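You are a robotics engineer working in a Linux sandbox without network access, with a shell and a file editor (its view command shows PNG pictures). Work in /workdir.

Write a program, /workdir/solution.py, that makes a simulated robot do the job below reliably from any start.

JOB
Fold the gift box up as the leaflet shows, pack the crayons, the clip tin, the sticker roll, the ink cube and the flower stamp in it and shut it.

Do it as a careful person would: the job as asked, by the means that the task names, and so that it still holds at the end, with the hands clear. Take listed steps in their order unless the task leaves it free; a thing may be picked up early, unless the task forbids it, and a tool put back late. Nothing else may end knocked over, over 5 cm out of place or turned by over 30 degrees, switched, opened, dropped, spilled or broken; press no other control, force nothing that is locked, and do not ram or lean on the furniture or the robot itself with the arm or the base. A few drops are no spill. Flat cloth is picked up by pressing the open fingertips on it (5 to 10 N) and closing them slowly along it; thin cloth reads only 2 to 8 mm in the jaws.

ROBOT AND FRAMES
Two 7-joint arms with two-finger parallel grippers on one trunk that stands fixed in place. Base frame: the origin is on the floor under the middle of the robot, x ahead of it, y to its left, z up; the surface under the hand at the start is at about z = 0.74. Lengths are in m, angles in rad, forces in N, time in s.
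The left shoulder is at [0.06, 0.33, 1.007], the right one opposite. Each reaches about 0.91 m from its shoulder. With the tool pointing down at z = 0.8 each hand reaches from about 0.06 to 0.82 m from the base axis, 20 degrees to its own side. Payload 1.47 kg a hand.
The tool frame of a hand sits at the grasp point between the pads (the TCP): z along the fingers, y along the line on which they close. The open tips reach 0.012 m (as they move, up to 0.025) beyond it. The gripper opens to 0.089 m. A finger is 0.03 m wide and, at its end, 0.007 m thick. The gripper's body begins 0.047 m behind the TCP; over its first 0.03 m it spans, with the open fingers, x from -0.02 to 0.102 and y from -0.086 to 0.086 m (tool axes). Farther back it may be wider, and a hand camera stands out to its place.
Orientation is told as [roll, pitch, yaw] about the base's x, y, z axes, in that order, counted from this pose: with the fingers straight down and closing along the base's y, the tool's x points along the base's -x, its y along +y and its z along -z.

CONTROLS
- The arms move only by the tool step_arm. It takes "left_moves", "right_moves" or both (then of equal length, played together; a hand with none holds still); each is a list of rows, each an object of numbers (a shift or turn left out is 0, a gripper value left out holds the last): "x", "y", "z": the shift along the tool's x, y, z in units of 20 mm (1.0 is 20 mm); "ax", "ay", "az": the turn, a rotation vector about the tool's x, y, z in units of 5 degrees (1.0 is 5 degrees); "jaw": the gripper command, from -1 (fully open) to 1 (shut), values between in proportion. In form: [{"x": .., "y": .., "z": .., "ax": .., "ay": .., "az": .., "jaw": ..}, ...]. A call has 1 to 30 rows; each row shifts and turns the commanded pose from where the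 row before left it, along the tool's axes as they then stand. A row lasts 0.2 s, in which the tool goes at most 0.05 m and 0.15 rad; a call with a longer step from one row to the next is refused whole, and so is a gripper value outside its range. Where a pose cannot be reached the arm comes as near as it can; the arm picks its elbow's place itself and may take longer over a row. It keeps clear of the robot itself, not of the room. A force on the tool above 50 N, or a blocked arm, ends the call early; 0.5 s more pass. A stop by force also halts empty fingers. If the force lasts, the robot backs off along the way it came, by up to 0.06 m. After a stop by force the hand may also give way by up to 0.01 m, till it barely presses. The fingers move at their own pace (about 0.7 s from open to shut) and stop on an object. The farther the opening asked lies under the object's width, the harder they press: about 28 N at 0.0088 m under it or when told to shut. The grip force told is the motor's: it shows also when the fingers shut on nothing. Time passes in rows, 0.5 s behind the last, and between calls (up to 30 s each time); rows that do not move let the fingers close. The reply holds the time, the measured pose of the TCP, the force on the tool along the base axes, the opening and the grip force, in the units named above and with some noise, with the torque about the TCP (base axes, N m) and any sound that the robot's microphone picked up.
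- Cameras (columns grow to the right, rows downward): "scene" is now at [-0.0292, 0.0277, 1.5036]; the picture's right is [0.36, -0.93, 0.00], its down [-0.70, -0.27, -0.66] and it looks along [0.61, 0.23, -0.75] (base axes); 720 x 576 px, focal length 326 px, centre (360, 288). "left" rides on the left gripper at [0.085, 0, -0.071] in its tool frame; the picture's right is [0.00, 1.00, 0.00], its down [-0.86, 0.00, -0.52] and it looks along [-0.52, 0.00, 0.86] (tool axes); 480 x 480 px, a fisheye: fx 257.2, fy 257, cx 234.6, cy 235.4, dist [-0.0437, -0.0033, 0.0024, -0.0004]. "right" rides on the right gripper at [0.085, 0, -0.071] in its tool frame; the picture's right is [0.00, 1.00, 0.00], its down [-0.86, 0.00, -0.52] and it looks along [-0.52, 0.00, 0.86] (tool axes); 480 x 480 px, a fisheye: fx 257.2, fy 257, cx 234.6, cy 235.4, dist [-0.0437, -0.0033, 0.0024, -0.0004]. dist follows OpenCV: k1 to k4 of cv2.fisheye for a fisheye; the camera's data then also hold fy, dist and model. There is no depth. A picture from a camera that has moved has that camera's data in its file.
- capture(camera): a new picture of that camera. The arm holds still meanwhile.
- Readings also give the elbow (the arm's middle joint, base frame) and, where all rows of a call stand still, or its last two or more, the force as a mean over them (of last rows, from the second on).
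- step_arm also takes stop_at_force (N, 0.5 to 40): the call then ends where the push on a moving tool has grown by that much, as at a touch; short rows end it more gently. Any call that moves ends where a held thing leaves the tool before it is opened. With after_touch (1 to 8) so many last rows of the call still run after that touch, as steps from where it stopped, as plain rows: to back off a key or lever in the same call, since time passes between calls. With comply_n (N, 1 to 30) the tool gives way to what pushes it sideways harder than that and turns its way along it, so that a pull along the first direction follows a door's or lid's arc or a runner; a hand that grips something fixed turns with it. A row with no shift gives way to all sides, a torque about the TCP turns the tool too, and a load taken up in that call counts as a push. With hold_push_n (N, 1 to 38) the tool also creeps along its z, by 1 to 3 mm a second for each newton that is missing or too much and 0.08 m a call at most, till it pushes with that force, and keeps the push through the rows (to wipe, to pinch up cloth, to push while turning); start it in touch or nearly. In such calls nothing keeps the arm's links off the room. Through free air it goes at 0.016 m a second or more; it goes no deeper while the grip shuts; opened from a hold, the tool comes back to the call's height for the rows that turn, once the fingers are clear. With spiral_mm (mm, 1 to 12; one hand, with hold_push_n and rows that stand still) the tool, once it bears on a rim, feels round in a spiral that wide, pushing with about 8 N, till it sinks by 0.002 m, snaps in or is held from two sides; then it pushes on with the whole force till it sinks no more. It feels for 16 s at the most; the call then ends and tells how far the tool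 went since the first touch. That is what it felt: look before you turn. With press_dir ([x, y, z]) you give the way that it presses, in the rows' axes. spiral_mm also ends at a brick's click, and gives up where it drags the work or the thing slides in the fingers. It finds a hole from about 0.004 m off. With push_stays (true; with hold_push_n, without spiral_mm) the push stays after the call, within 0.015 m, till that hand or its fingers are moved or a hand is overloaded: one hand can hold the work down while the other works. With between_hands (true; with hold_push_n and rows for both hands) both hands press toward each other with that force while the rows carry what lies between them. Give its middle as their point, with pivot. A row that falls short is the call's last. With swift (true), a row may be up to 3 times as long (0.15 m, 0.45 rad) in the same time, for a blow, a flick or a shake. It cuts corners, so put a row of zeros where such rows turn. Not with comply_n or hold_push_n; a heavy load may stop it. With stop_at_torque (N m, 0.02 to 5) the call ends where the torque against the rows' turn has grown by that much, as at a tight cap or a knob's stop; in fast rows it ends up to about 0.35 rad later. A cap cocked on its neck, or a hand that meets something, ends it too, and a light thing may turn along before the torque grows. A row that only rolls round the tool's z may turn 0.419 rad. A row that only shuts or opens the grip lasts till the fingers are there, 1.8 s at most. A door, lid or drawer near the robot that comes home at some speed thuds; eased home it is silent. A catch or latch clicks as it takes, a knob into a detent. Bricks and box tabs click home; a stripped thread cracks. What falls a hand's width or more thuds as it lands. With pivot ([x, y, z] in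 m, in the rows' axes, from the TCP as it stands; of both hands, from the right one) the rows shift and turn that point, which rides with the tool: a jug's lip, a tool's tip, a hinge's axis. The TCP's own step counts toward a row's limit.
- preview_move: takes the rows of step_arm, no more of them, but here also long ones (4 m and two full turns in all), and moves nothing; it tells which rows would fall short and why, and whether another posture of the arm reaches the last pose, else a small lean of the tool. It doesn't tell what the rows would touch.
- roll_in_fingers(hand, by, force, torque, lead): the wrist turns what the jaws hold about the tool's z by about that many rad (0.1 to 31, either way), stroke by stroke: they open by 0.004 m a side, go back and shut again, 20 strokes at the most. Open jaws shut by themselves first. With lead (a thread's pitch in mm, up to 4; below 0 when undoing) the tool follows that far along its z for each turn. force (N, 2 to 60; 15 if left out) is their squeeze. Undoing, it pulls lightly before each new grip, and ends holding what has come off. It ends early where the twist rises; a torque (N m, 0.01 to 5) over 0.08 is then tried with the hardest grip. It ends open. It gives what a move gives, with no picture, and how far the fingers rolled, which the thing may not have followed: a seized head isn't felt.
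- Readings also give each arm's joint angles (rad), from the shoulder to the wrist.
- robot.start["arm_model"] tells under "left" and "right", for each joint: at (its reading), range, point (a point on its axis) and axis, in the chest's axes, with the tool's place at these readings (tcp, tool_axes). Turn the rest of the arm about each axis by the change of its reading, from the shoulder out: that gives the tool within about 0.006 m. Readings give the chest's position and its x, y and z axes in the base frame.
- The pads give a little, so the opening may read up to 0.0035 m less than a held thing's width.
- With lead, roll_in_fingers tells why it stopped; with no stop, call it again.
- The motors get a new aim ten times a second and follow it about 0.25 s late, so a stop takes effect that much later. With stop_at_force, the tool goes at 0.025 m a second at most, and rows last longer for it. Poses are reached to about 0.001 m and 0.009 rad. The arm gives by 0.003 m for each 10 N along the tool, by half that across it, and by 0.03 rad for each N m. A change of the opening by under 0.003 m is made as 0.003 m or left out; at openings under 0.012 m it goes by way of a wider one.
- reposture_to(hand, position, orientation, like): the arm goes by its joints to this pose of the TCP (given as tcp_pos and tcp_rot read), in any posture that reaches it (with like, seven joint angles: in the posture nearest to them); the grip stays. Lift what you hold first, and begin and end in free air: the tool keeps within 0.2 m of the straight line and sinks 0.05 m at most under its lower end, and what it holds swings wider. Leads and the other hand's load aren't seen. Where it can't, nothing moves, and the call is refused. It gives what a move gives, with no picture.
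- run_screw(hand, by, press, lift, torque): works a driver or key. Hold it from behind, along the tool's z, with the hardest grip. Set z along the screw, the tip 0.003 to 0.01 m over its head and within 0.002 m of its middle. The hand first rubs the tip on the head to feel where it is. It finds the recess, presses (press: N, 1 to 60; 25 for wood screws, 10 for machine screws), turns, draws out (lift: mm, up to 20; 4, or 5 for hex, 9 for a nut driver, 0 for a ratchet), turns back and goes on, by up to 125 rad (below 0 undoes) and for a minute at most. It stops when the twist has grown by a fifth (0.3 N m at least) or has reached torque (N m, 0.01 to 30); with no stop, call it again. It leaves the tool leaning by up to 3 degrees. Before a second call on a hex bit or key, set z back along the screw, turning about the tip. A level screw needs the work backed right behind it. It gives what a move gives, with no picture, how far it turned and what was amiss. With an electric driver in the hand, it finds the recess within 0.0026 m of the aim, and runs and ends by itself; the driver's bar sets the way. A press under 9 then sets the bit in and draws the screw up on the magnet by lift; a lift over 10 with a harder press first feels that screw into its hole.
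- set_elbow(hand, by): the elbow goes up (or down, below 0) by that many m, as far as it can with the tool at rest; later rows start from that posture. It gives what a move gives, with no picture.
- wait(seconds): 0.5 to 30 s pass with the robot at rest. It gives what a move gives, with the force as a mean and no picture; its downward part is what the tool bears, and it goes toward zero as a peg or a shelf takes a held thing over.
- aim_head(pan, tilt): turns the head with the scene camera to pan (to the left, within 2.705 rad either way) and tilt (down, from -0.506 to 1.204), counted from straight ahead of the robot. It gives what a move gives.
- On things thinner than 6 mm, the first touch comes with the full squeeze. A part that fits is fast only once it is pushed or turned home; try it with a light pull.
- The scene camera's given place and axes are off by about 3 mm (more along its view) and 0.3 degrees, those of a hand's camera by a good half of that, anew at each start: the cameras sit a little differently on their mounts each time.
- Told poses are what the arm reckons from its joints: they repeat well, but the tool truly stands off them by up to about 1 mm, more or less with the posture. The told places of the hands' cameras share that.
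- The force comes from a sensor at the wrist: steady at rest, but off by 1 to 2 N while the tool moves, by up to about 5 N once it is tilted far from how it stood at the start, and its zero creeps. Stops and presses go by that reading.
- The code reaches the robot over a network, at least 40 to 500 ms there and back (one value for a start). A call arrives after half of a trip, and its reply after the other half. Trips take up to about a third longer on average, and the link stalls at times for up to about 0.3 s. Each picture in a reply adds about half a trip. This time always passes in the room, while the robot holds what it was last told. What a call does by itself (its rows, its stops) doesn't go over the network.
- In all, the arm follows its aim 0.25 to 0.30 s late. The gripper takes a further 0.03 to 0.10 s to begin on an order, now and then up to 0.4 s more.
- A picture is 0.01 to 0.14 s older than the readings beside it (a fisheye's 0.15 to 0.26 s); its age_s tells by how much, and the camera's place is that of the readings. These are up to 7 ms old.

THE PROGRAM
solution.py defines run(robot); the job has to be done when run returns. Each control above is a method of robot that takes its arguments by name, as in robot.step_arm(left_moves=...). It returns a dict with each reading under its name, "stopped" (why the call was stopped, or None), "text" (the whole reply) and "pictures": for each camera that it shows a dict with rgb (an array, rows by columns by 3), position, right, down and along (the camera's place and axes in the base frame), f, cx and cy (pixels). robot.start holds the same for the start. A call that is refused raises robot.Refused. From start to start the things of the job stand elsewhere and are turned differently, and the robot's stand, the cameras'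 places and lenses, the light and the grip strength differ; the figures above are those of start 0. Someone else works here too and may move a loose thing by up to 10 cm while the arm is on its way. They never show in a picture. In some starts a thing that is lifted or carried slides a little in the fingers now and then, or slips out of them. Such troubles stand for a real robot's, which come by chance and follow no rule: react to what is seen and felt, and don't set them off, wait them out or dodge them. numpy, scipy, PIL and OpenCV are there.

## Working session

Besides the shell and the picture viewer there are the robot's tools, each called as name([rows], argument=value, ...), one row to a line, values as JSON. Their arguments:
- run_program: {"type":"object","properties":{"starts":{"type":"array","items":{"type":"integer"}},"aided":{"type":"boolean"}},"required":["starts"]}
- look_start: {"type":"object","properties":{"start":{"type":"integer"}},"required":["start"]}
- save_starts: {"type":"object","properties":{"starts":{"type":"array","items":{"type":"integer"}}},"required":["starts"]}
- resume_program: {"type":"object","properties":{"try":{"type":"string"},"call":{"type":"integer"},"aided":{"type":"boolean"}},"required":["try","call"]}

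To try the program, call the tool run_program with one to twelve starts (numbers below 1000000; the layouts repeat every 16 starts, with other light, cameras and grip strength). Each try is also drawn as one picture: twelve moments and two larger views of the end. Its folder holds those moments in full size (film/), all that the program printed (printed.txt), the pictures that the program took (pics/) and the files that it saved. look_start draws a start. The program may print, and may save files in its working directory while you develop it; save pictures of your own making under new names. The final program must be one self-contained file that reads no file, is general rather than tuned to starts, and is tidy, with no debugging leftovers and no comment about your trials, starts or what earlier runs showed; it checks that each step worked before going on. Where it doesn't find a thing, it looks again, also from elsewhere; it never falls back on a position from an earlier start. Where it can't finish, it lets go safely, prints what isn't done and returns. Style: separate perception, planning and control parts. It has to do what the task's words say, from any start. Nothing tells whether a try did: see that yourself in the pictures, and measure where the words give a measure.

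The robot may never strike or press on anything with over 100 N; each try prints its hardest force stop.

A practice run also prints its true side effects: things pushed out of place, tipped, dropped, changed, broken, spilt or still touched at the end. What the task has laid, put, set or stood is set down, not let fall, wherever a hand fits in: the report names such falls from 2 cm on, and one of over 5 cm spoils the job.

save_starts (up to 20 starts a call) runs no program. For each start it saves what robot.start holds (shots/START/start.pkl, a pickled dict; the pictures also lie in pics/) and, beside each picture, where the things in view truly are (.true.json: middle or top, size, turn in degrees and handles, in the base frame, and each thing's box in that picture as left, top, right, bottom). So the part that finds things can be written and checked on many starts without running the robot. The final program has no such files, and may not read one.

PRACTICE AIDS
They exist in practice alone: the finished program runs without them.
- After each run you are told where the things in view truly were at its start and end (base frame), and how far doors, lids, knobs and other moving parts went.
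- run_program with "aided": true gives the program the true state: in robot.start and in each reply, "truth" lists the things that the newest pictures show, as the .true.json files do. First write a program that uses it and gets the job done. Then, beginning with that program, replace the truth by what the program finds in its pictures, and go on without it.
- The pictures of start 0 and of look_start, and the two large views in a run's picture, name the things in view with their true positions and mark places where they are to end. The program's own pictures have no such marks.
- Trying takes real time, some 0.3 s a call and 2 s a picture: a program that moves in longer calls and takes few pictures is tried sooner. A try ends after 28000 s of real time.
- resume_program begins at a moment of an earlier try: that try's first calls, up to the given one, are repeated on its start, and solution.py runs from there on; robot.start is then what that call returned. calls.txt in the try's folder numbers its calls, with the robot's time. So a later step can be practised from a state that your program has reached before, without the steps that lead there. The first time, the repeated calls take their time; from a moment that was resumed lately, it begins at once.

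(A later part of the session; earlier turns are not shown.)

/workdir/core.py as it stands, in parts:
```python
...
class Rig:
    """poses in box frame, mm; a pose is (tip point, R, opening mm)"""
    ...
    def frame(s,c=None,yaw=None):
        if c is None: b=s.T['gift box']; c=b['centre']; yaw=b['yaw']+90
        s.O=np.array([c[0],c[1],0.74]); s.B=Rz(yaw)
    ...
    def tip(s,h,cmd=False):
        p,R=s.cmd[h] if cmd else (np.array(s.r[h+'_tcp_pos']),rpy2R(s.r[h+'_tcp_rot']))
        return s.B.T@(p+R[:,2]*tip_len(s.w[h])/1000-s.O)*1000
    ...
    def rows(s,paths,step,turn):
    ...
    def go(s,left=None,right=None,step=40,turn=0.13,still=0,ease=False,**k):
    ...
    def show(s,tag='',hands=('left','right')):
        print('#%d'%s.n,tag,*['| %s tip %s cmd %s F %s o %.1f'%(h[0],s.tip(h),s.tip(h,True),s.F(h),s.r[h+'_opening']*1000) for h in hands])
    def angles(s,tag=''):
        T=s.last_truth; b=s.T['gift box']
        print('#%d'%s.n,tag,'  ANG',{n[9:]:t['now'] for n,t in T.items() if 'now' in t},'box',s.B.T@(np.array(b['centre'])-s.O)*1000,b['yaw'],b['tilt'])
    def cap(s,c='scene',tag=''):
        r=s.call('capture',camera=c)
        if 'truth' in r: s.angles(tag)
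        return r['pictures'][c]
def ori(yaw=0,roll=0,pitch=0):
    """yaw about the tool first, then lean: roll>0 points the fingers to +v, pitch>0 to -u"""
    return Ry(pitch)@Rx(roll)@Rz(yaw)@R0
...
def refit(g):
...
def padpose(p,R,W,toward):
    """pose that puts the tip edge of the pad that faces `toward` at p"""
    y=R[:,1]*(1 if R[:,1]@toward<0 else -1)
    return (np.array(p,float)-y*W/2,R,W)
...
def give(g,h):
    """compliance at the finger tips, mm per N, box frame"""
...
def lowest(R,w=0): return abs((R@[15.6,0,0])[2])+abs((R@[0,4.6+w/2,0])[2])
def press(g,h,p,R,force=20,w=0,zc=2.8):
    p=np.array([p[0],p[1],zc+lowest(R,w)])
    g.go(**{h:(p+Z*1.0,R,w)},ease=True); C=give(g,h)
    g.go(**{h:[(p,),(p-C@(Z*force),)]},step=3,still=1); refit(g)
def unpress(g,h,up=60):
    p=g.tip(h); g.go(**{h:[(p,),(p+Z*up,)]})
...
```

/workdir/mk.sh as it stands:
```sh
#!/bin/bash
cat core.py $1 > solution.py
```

```bash
cd /workdir; for d in $(ls -d runs/* | tail -2); do echo $d; cat $d/printed.txt | cut -c1-260; tail -1 $d/printed.txt; done
```

```text
runs/015_start13
#3 turned | l tip [  0.2 119.5 200.1] cmd [ -0. 120. 200.] F [-0.1  0.2 -0.1] o 0.0 | r tip [   0.2 -119.9  199.8] cmd [   0. -120.  200.] F [0.2 0.1 0. ] o 0.0
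[0.541, -0.19, -0.527, 2.225, -0.106, 1.082, 1.525] [1.761, 1.002, -1.541, 1.492, 1.0, 1.587, 1.965]
#6 held | l tip [  1.  155.5  70.3] cmd [  1.1 155.   70. ] F [ 0.1 -0.2 -0.1] o 0.0 | r tip [ -0.7 -45.5   5.4] cmd [-10.2 -49.7 -19.1] F [ 5.2  1.5 31.1] o 0.0
#7 down | l tip [ -0.1 153.3   0.5] cmd [ -0.  153.    0.4] F [-0.3 -0.1  0. ] o 0.0 | r tip [ -0.7 -45.5   5.4] cmd [-10.2 -49.7 -19.1] F [ 4.8  1.4 31.2] o 0.0
[[0.62, -0.03, 0.26], [-0.03, 0.72, 0.05], [0.26, 0.05, 0.47]]
#8 pushed | l tip [  0.1 148.7   0.4] cmd [  0.4 139.5  -0.5] F [ 0.4 14.2  0.5] o 0.0 | r tip [ -0.8 -46.6   5.4] cmd [-10.2 -49.7 -19.1] F [ 3.7 -0.8 32.2] o 0.0
#8    ANG {'left side': 0.0, 'right side': 0.1, 'left back ear': 0.1, 'left front ear': -0.0, 'front wall': 0.0, 'back wall': 0.1, 'right back ear': 0.1, 'right front ear': 0.0, 'wall top': -0.0} box [-0.1 -1.   1. ] -97.0 0
#9 lifted | l tip [ -0.1 133.8  32.8] cmd [ -1.  129.   30.7] F [0.4 8.1 2.8] o 0.0 | r tip [ -1.  -47.    5.4] cmd [-10.2 -49.7 -19.1] F [ 3.1 -1.7 32.3] o 0.0
48.5
rest 20.5
#10  | l tip [ -0.3 155.8   3.4] cmd [  0. 155.   3.] F [ 0.6  0.1 -0.1] o 0.0 | r tip [ -1.  -47.    5.4] cmd [-10.2 -49.7 -19.1] F [ 3.4 -1.2 32.2] o 0.0
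#11 up | l tip [ -0.2 111.2  31.4] cmd [  0.1 109.1  30.7] F [0.2 3.6 1.6] o 0.0 | r tip [ -1.1 -47.    5.4] cmd [-10.2 -49.7 -19.1] F [ 3.1 -1.6 32.4] o 0.0
84.3
#12 135 | l tip [-0.7 84.9 24.8] cmd [-0.5 83.3 23.9] F [-0.8  2.6  2.4] o 0.0 | r tip [ -1.1 -47.    5.4] cmd [-10.2 -49.7 -19.1] F [ 3.3 -1.6 32.4] o 0.0
#12    ANG {'left side': 133.1, 'right side': 0.1, 'left back ear': -0.0, 'left front ear': -0.0, 'front wall': 0.0, 'back wall': 0.1, 'right back ear': 0.1, 'right front ear': 0.0, 'wall top': -0.0} box [-0.1 -1.   1. ] -97.0 0
#13 rest   ANG {'left side': 70.0, 'right side': 0.1, 'left back ear': -0.1, 'front wall': 0.0, 'left front ear': -0.0, 'back wall': 0.1, 'right back ear': 0.1, 'right front ear': 0.0, 'wall top': -0.0} box [-0.1 -1.   1. ] -97.0 0
#14 150 | l tip [-0.  80.9 21.5] cmd [-0.6 78.4 17.3] F [-4.   5.  10.9] o 0.0 | r tip [ -1.1 -47.1   5.4] cmd [-10.2 -49.7 -19.1] F [ 3.5 -1.4 32.1] o 0.0
#14    ANG {'left side': 142.0, 'right side': 0.1, 'left back ear': -14.6, 'left front ear': -14.6, 'front wall': 0.0, 'back wall': 0.1, 'right back ear': 0.1, 'right front ear': 0.0, 'wall top': -0.0} box [-0.1 -1.   1. ] -97.0 0
#15 rest   ANG {'left side': 78.1, 'right side': 0.1, 'left back ear': -4.9, 'front wall': 0.0, 'back wall': 0.1, 'left front ear': -4.9, 'right back ear': 0.1, 'right front ear': 0.0, 'wall top': -0.0} box [-0.1 -1.   1. ] -97.0 0
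#16    ANG {'left side': 78.1, 'right side': 0.1, 'left back ear': -4.9, 'front wall': 0.0, 'back wall': 0.1, 'left front ear': -4.9, 'right back ear': 0.1, 'right front ear': 0.0, 'wall top': -0.0} box [-0.1 -1.   1. ] -97.0 0
#18    ANG {'left side': 78.0, 'right side': 0.1, 'left back ear': -4.9, 'left front ear': -4.9, 'front wall': 0.0, 'back wall': 0.0, 'right back ear': 0.1, 'right front ear': 0.0, 'wall top': -0.0} box [-1.  -2.1  1. ] -97.0 0
#21 held | l tip [ 1.8 48.5  4.5] cmd [-6.6 46.7 -8.1] F [-1.7 -1.9 25.7] o 0.0 | r tip [   0.7 -153.6   69.6] cmd [   1.6 -153.    70. ] F [0.1 0.1 0.2] o 0.0
#22 down | l tip [ 1.8 48.5  4.5] cmd [-6.6 46.7 -8.1] F [-1.5 -1.8 25.9] o 0.0 | r tip [  -0.8 -154.3    0.1] cmd [   0.  -153.     0.4] F [0.4 0.2 0.5] o 0.0
[[0.68, -0.15, 0.32], [-0.15, 0.64, 0.11], [0.32, 0.11, 0.72]]
#23 pushed | l tip [ 1.9 49.3  4.5] cmd [-6.6 46.7 -8.1] F [ 0.3  0.4 25.1] o 0.0 | r tip [  -0.6 -148.4    0.4] cmd [  -2.1 -140.5    1.8] F [  0.4 -10.    0.9] o 0.0
#23    ANG {'right side': -0.0, 'left side': 78.0, 'left back ear': -4.9, 'right front ear': 0.0, 'right back ear': 0.1, 'left front ear': -4.9, 'back wall': 0.1, 'front wall': 0.0, 'wall top': -0.0} box [0.1 0.8 1. ] -97.0 0
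#24 lifted | l tip [ 1.8 49.6  4.5] cmd [-6.6 46.7 -8.1] F [ 0.3  0.7 25.2] o 0.0 | r tip [  -3.5 -131.3   31. ] cmd [  -2.8 -130.5   30.9] F [0.2 0.1 0.1] o 0.0
-0.0
rest -0.0
#25  | l tip [ 1.8 49.6  4.5] cmd [-6.6 46.7 -8.1] F [ 0.2  0.7 24.9] o 0.0 | r tip [  -1.  -156.2    2.5] cmd [  -0. -155.    3.] F [0.2 0.1 0. ] o 0.0
#27    ANG {'right side': 0.0, 'left side': 78.0, 'right back ear': 0.1, 'right front ear': 0.0, 'left back ear': -4.9, 'left front ear': -4.9, 'back wall': 0.0, 'front wall': 0.0, 'wall top': -0.0} box [-0.   1.8  1. ] -97.0 0
[('step', 3.9, 3.2), ('step', 10.7, 8.0), ('step', 4.1, 3.0), ('step', 1.6, 1.9), ('step', 1.7, 2.0), ('step', 4.8, 3.6), ('step', 3.2, 2.4), ('step', 4.1, 2.5), ('step', 5.1, 3.0), ('step', 3.5, 2.0), ('step', 7.3, 3.9), ('step', 7.1, 3.0), ('step', 5.5, 2.5)
[('step', 3.9, 3.2), ('step', 10.7, 8.0), ('step', 4.1, 3.0), ('step', 1.6, 1.9), ('step', 1.7, 2.0), ('step', 4.8, 3.6), ('step', 3.2, 2.4), ('step', 4.1, 2.5), ('step', 5.1, 3.0), ('step', 3.5, 2.0), ('step', 7.3, 3.9), ('step', 7.1, 3.0), ('step', 5.5, 2.5), ('step', 8.8, 3.8), ('step', 5.0, 2.6), ('capt', 2.4, 0.0), ('step', 3.0, 2.9), ('step', 3.6, 1.7), ('step', 2.3, 2.5), ('step', 2.7, 2.1), ('step', 4.7, 2.7), ('step', 4.0, 2.6), ('step', 4.9, 2.4), ('step', 6.4, 3.1), ('step', 4.6, 2.0), ('step', 3.8, 2.5), ('capt', 1.8, 0.0)]
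runs/015_start4
#3 turned | l tip [  0.2 120.  200.5] cmd [  0. 120. 200.] F [-0.3  0.   0. ] o 0.0 | r tip [   0.6 -120.   200. ] cmd [  -0. -120.  200.] F [-0.2  0.3  0.2] o 0.0
[0.297, 0.024, -0.213, 2.021, 0.005, 1.098, 1.724] [3.06, -0.976, -1.775, 1.264, -0.946, 1.578, 2.623]
#6 held | l tip [  0.3 154.9  70.5] cmd [  0.5 155.   70. ] F [-0.6  0.1  0.4] o 0.0 | r tip [  0.7 -45.7   5.6] cmd [ -3.6 -54.7 -21.2] F [ 0.2  3.3 32.6] o 0.0
#7 down | l tip [ -0.1 152.5   1. ] cmd [ -0.  153.    0.4] F [-0.4  0.3  0.7] o 0.0 | r tip [  0.7 -45.7   5.6] cmd [ -3.6 -54.7 -21.2] F [ 0.2  3.3 32.9] o 0.0
[[0.62, 0.02, 0.3], [0.02, 0.85, -0.02], [0.3, -0.02, 0.55]]
#8 pushed | l tip [ -1.  147.9   1.1] cmd [ -0.3 137.6   0.5] F [-0.1 13.2  0.6] o 0.0 | r tip [  0.9 -46.8   5.7] cmd [ -3.6 -54.7 -21.2] F [-0.8  0.8 33.5] o 0.0
#8    ANG {'left side': 0.0, 'right side': 0.1, 'left back ear': 0.0, 'left front ear': -0.0, 'back wall': 0.1, 'front wall': 0.0, 'right back ear': 0.1, 'right front ear': 0.0, 'wall top': -0.0} box [ 0.3 -1.   1. ] -86.0 0
#9 lifted | l tip [ -2.4 128.3  32. ] cmd [ -1.7 128.4  30.9] F [-0.7 -0.1  0.2] o 0.0 | r tip [  0.9 -47.7   5.6] cmd [ -3.6 -54.7 -21.2] F [-0.7 -0.2 33.9] o 0.0
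0.0
rest 0.0
#10  | l tip [ -1.  155.2   3.5] cmd [  0. 155.   3.] F [-0.9 -0.   0.5] o 0.0 | r tip [  0.9 -47.7   5.6] cmd [ -3.6 -54.7 -21.2] F [-0.5  0.3 33.9] o 0.0
#14 held | l tip [-0.3 47.2  4.7] cmd [ -8.2  49.4 -11.5] F [-1.  -1.3 25.1] o 0.0 | r tip [  -0.1 -153.5   69.9] cmd [  -0.3 -152.6   70. ] F [ 0.1 -0.   0.4] o 0.0
#15 down | l tip [-0.3 47.2  4.7] cmd [ -8.2  49.4 -11.5] F [-1.  -1.2 25.2] o 0.0 | r tip [   0.6 -153.6    0.1] cmd [  -0.  -153.     0.4] F [-0.2 -0.1  0.3] o 0.0
[[0.6, -0.18, 0.16], [-0.18, 0.75, 0.3], [0.16, 0.3, 0.77]]
#16 pushed | l tip [-0.3 48.6  4.6] cmd [ -8.2  49.4 -11.5] F [-1.3  0.9 25.6] o 0.0 | r tip [  -0.2 -148.2    1.6] cmd [  -2.6 -139.     4.4] F [  0.6 -10.9  -0.1] o 0.0
#16    ANG {'right side': 1.8, 'left side': 0.1, 'right back ear': 0.1, 'right front ear': 0.0, 'front wall': 0.0, 'back wall': 0.1, 'left back ear': 0.1, 'left front ear': 0.0, 'wall top': -0.0} box [-0.1  1.4  1. ] -86.0 0
#17 lifted | l tip [-0.3 49.1  4.6] cmd [ -8.2  49.4 -11.5] F [-1.4  1.  25.6] o 0.0 | r tip [  -2.  -131.    31.9] cmd [  -2.3 -130.5   32.1] F [-0.2 -0.1 -0.2] o 0.0
5.3
rest 5.3
#18  | l tip [-0.3 49.1  4.6] cmd [ -8.2  49.4 -11.5] F [-1.4  1.1 25.5] o 0.0 | r tip [  -0.9 -155.3    2.7] cmd [  -0. -155.    3.] F [-0.2  0.   0.5] o 0.0
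#20    ANG {'right side': 5.3, 'right back ear': 0.1, 'left side': 0.1, 'right front ear': 0.0, 'back wall': 0.0, 'front wall': 0.0, 'left back ear': 0.1, 'left front ear': 0.0, 'wall top': -0.0} box [-1.   2.5  1. ] -86.0 0
[('step', 3.9, 3.3), ('step', 8.6, 7.4), ('step', 4.1, 2.7), ('step', 2.1, 1.5), ('step', 1.5, 1.7), ('step', 5.1, 3.1), ('step', 3.0, 2.1), ('step', 3.6, 2.0), ('step', 3.8, 2.7), ('step', 3.1, 1.9), ('step', 2.1, 1.3), ('step', 1.5, 1.5), ('step', 2.0, 1.7),
[('step', 3.9, 3.3), ('step', 8.6, 7.4), ('step', 4.1, 2.7), ('step', 2.1, 1.5), ('step', 1.5, 1.7), ('step', 5.1, 3.1), ('step', 3.0, 2.1), ('step', 3.6, 2.0), ('step', 3.8, 2.7), ('step', 3.1, 1.9), ('step', 2.1, 1.3), ('step', 1.5, 1.5), ('step', 2.0, 1.7), ('step', 4.5, 2.4), ('step', 5.1, 2.3), ('step', 4.9, 2.1), ('step', 5.9, 2.7), ('step', 5.2, 1.8), ('step', 2.3, 1.3), ('capt', 1.3, 0.0)]
```

```bash
cd /workdir; cat >> core.py <<'E'
def slide(g,c,yaw,h='left',N=10):
    """slide the blank to centre c (m) and frame yaw"""
    y0=np.degrees(np.arctan2(g.B[1,0],g.B[0,0])); d=g.B.T@(np.r_[c,0.74]-g.O)*1000; dy=yaw-y0
    g.go(**{h:((0,0,80),ori(),80)}); g.go(**{h:((0,0,3.5),)},ease=True); C=give(g,h); p=Z*2.8
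    n=int(max(np.linalg.norm(d)/15,abs(dy)/3))+1; F=Z*N-0.3*N*d/np.linalg.norm(d)
    g.go(**{h:[(p-C@(Z*N),)]+[(p+d*k/n-C@F,ori(dy*k/n)) for k in range(1,n+1)]+[(p+d,),(p+d+Z*30,)]},step=20)
    refit(g); print('slid to',np.round(g.O*1000),g.T['gift box']['yaw']+90,'wanted',c,yaw)
E
cat > e7.py <<'E'
def longlever(g):
    out=np.array([0,1.,0]); H=-out*91.6; L=226.1; R=ori(90); off=out*15
    g.go(left=((0,155,70),R,0),right=((0,-116,70),ori(0,20),0))
    press(g,'right',(0,-116),ori(0,20),20); g.show('held')
    g.go(left=(out*138+off+Z*0.2,),ease=True,still=1); g.show('down'); C=give(g,'left')
    def at(th,P,T=0,dz=0.2):
        t=np.radians(th); rad=out*np.cos(t)+Z*np.sin(t); tan=Z*np.cos(t)-out*np.sin(t)
        return (H+Z*1.4+rad*L+tan*(dz-1.4)+off-C@(P*rad-T*tan),)
    g.go(left=[at(0,0),at(0,8)],step=3,still=1); g.show('pushed'); g.angles()
    for a,b in ((0,10),(10,25),(25,40),(40,55)):
        g.go(left=[at(th,8) for th in np.arange(a+2.5,b+.1,2.5)],step=12); g.show(b); g.angles()
    g.cap('scene')
    g.go(left=[at(th,6) for th in np.arange(50,9,-5)]+[at(5,0),at(5,-15)],step=25); g.angles()
    g.go(left=((0,170,70),)); unpress(g,'right'); g.angles()
def front(g,edge):
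    slide(g,(edge+0.118,0.2),0)
    out=np.array([-1.,0,0]); W=50; R=ori(0-90); 
    Rh=ori(0,-15,20)
    g.go(left=((-88,45,70),Rh,0),right=padpose((-170,-45,80),R,W,-out))
    g.show('above'); print(g.r['left_joint angles'],g.r['right_joint angles'])
    R=ori(0); off=out*15
    g.go(right=((-190,-45,80),R,0))
    press(g,'left',(-88,45),Rh,20); g.show('held')
    R=ori(0,15,-25); H=out*116+Z*1.4-np.array([0,45,0.]); corner=R@np.array([-15.3,0,0]); print(corner)
    g.go(right=[((-195,-45,30),R),(np.array([-170,-45,-14])-corner,R)],ease=True); g.show('under'); C=give(g,'right')
    def at(th,r=38):
        t=np.radians(th); rad=out*np.cos(t)+Z*np.sin(t); tan=Z*np.cos(t)-out*np.sin(t)
        return (H+rad*r-tan*1.4-corner+C@(4*tan),)
    a=-20
    for b in (20,40,70,100,120):
        g.go(right=[at(th) for th in np.arange(a,b+1,10)],still=1); g.show(b); g.angles(); a=b
    g.cap('scene')
    g.go(left=[(g.tip('left'),),(g.tip('left')+[5,0,5],),((0,45,20),)]); g.angles('holder off')
    p=np.array([0,45,2.8+lowest(Rh)]); g.go(left=[(p+Z*4,),(p,),(p-give(g,'left')@(Z*15),)],step=8)
    for b in (140,160,175):
        g.go(right=[at(th) for th in np.arange(a,b+1,5)],still=1); g.show(b); g.angles(); a=b
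    g.go(right=[at(th) for th in np.arange(a,59,-15)]); g.angles('rest')
    g.go(right=((-170,-45,100),)); unpress(g,'left'); g.cap('scene')
def reach(g):
    g.frame((0,0),0)
    for h,ys in (('left',(100,200,300,400)),('right',(0,100,200,300))):
      for nm,R in (('v',ori()),('roll-30',ori(0,-30)),('roll30',ori(0,30)),('p-30',ori(0,0,-30)),('p30',ori(0,0,30))):
        line=''
        for y in ys:
            for x in (120,170,220,270):
                o=g.rows({h:[((400,y,100),R,0),((x,y,20),R,0)]},1000,3)[h]
                t=g.robot.preview_move(**{h+'_moves':[a[0] for a in o]})['text']
                if not line: print(t)
                line+='x' if 'short' in t and 'no row' not in t.lower() else '.'
            line+=' | '
        print(h,nm,line)
def run(robot):
    g=Rig(robot); g.frame(); c=tuple(np.round(g.O[:2],3))
    if c==(0.497,0.25): return reach(g)
    g.go(left=((0,120,200),ori(),0),right=((0,-120,200),ori(),0))
    if c==(0.464,0.218): g.go(right=((0,-220,200),)); g.cap('scene'); front(g,0.24)
    elif c==(0.5,0.193): g.go(right=((0,-220,200),)); g.cap('scene'); front(g,0.34)
    else: longlever(g)
E
./mk.sh e7.py
```

```text
(no output)
```

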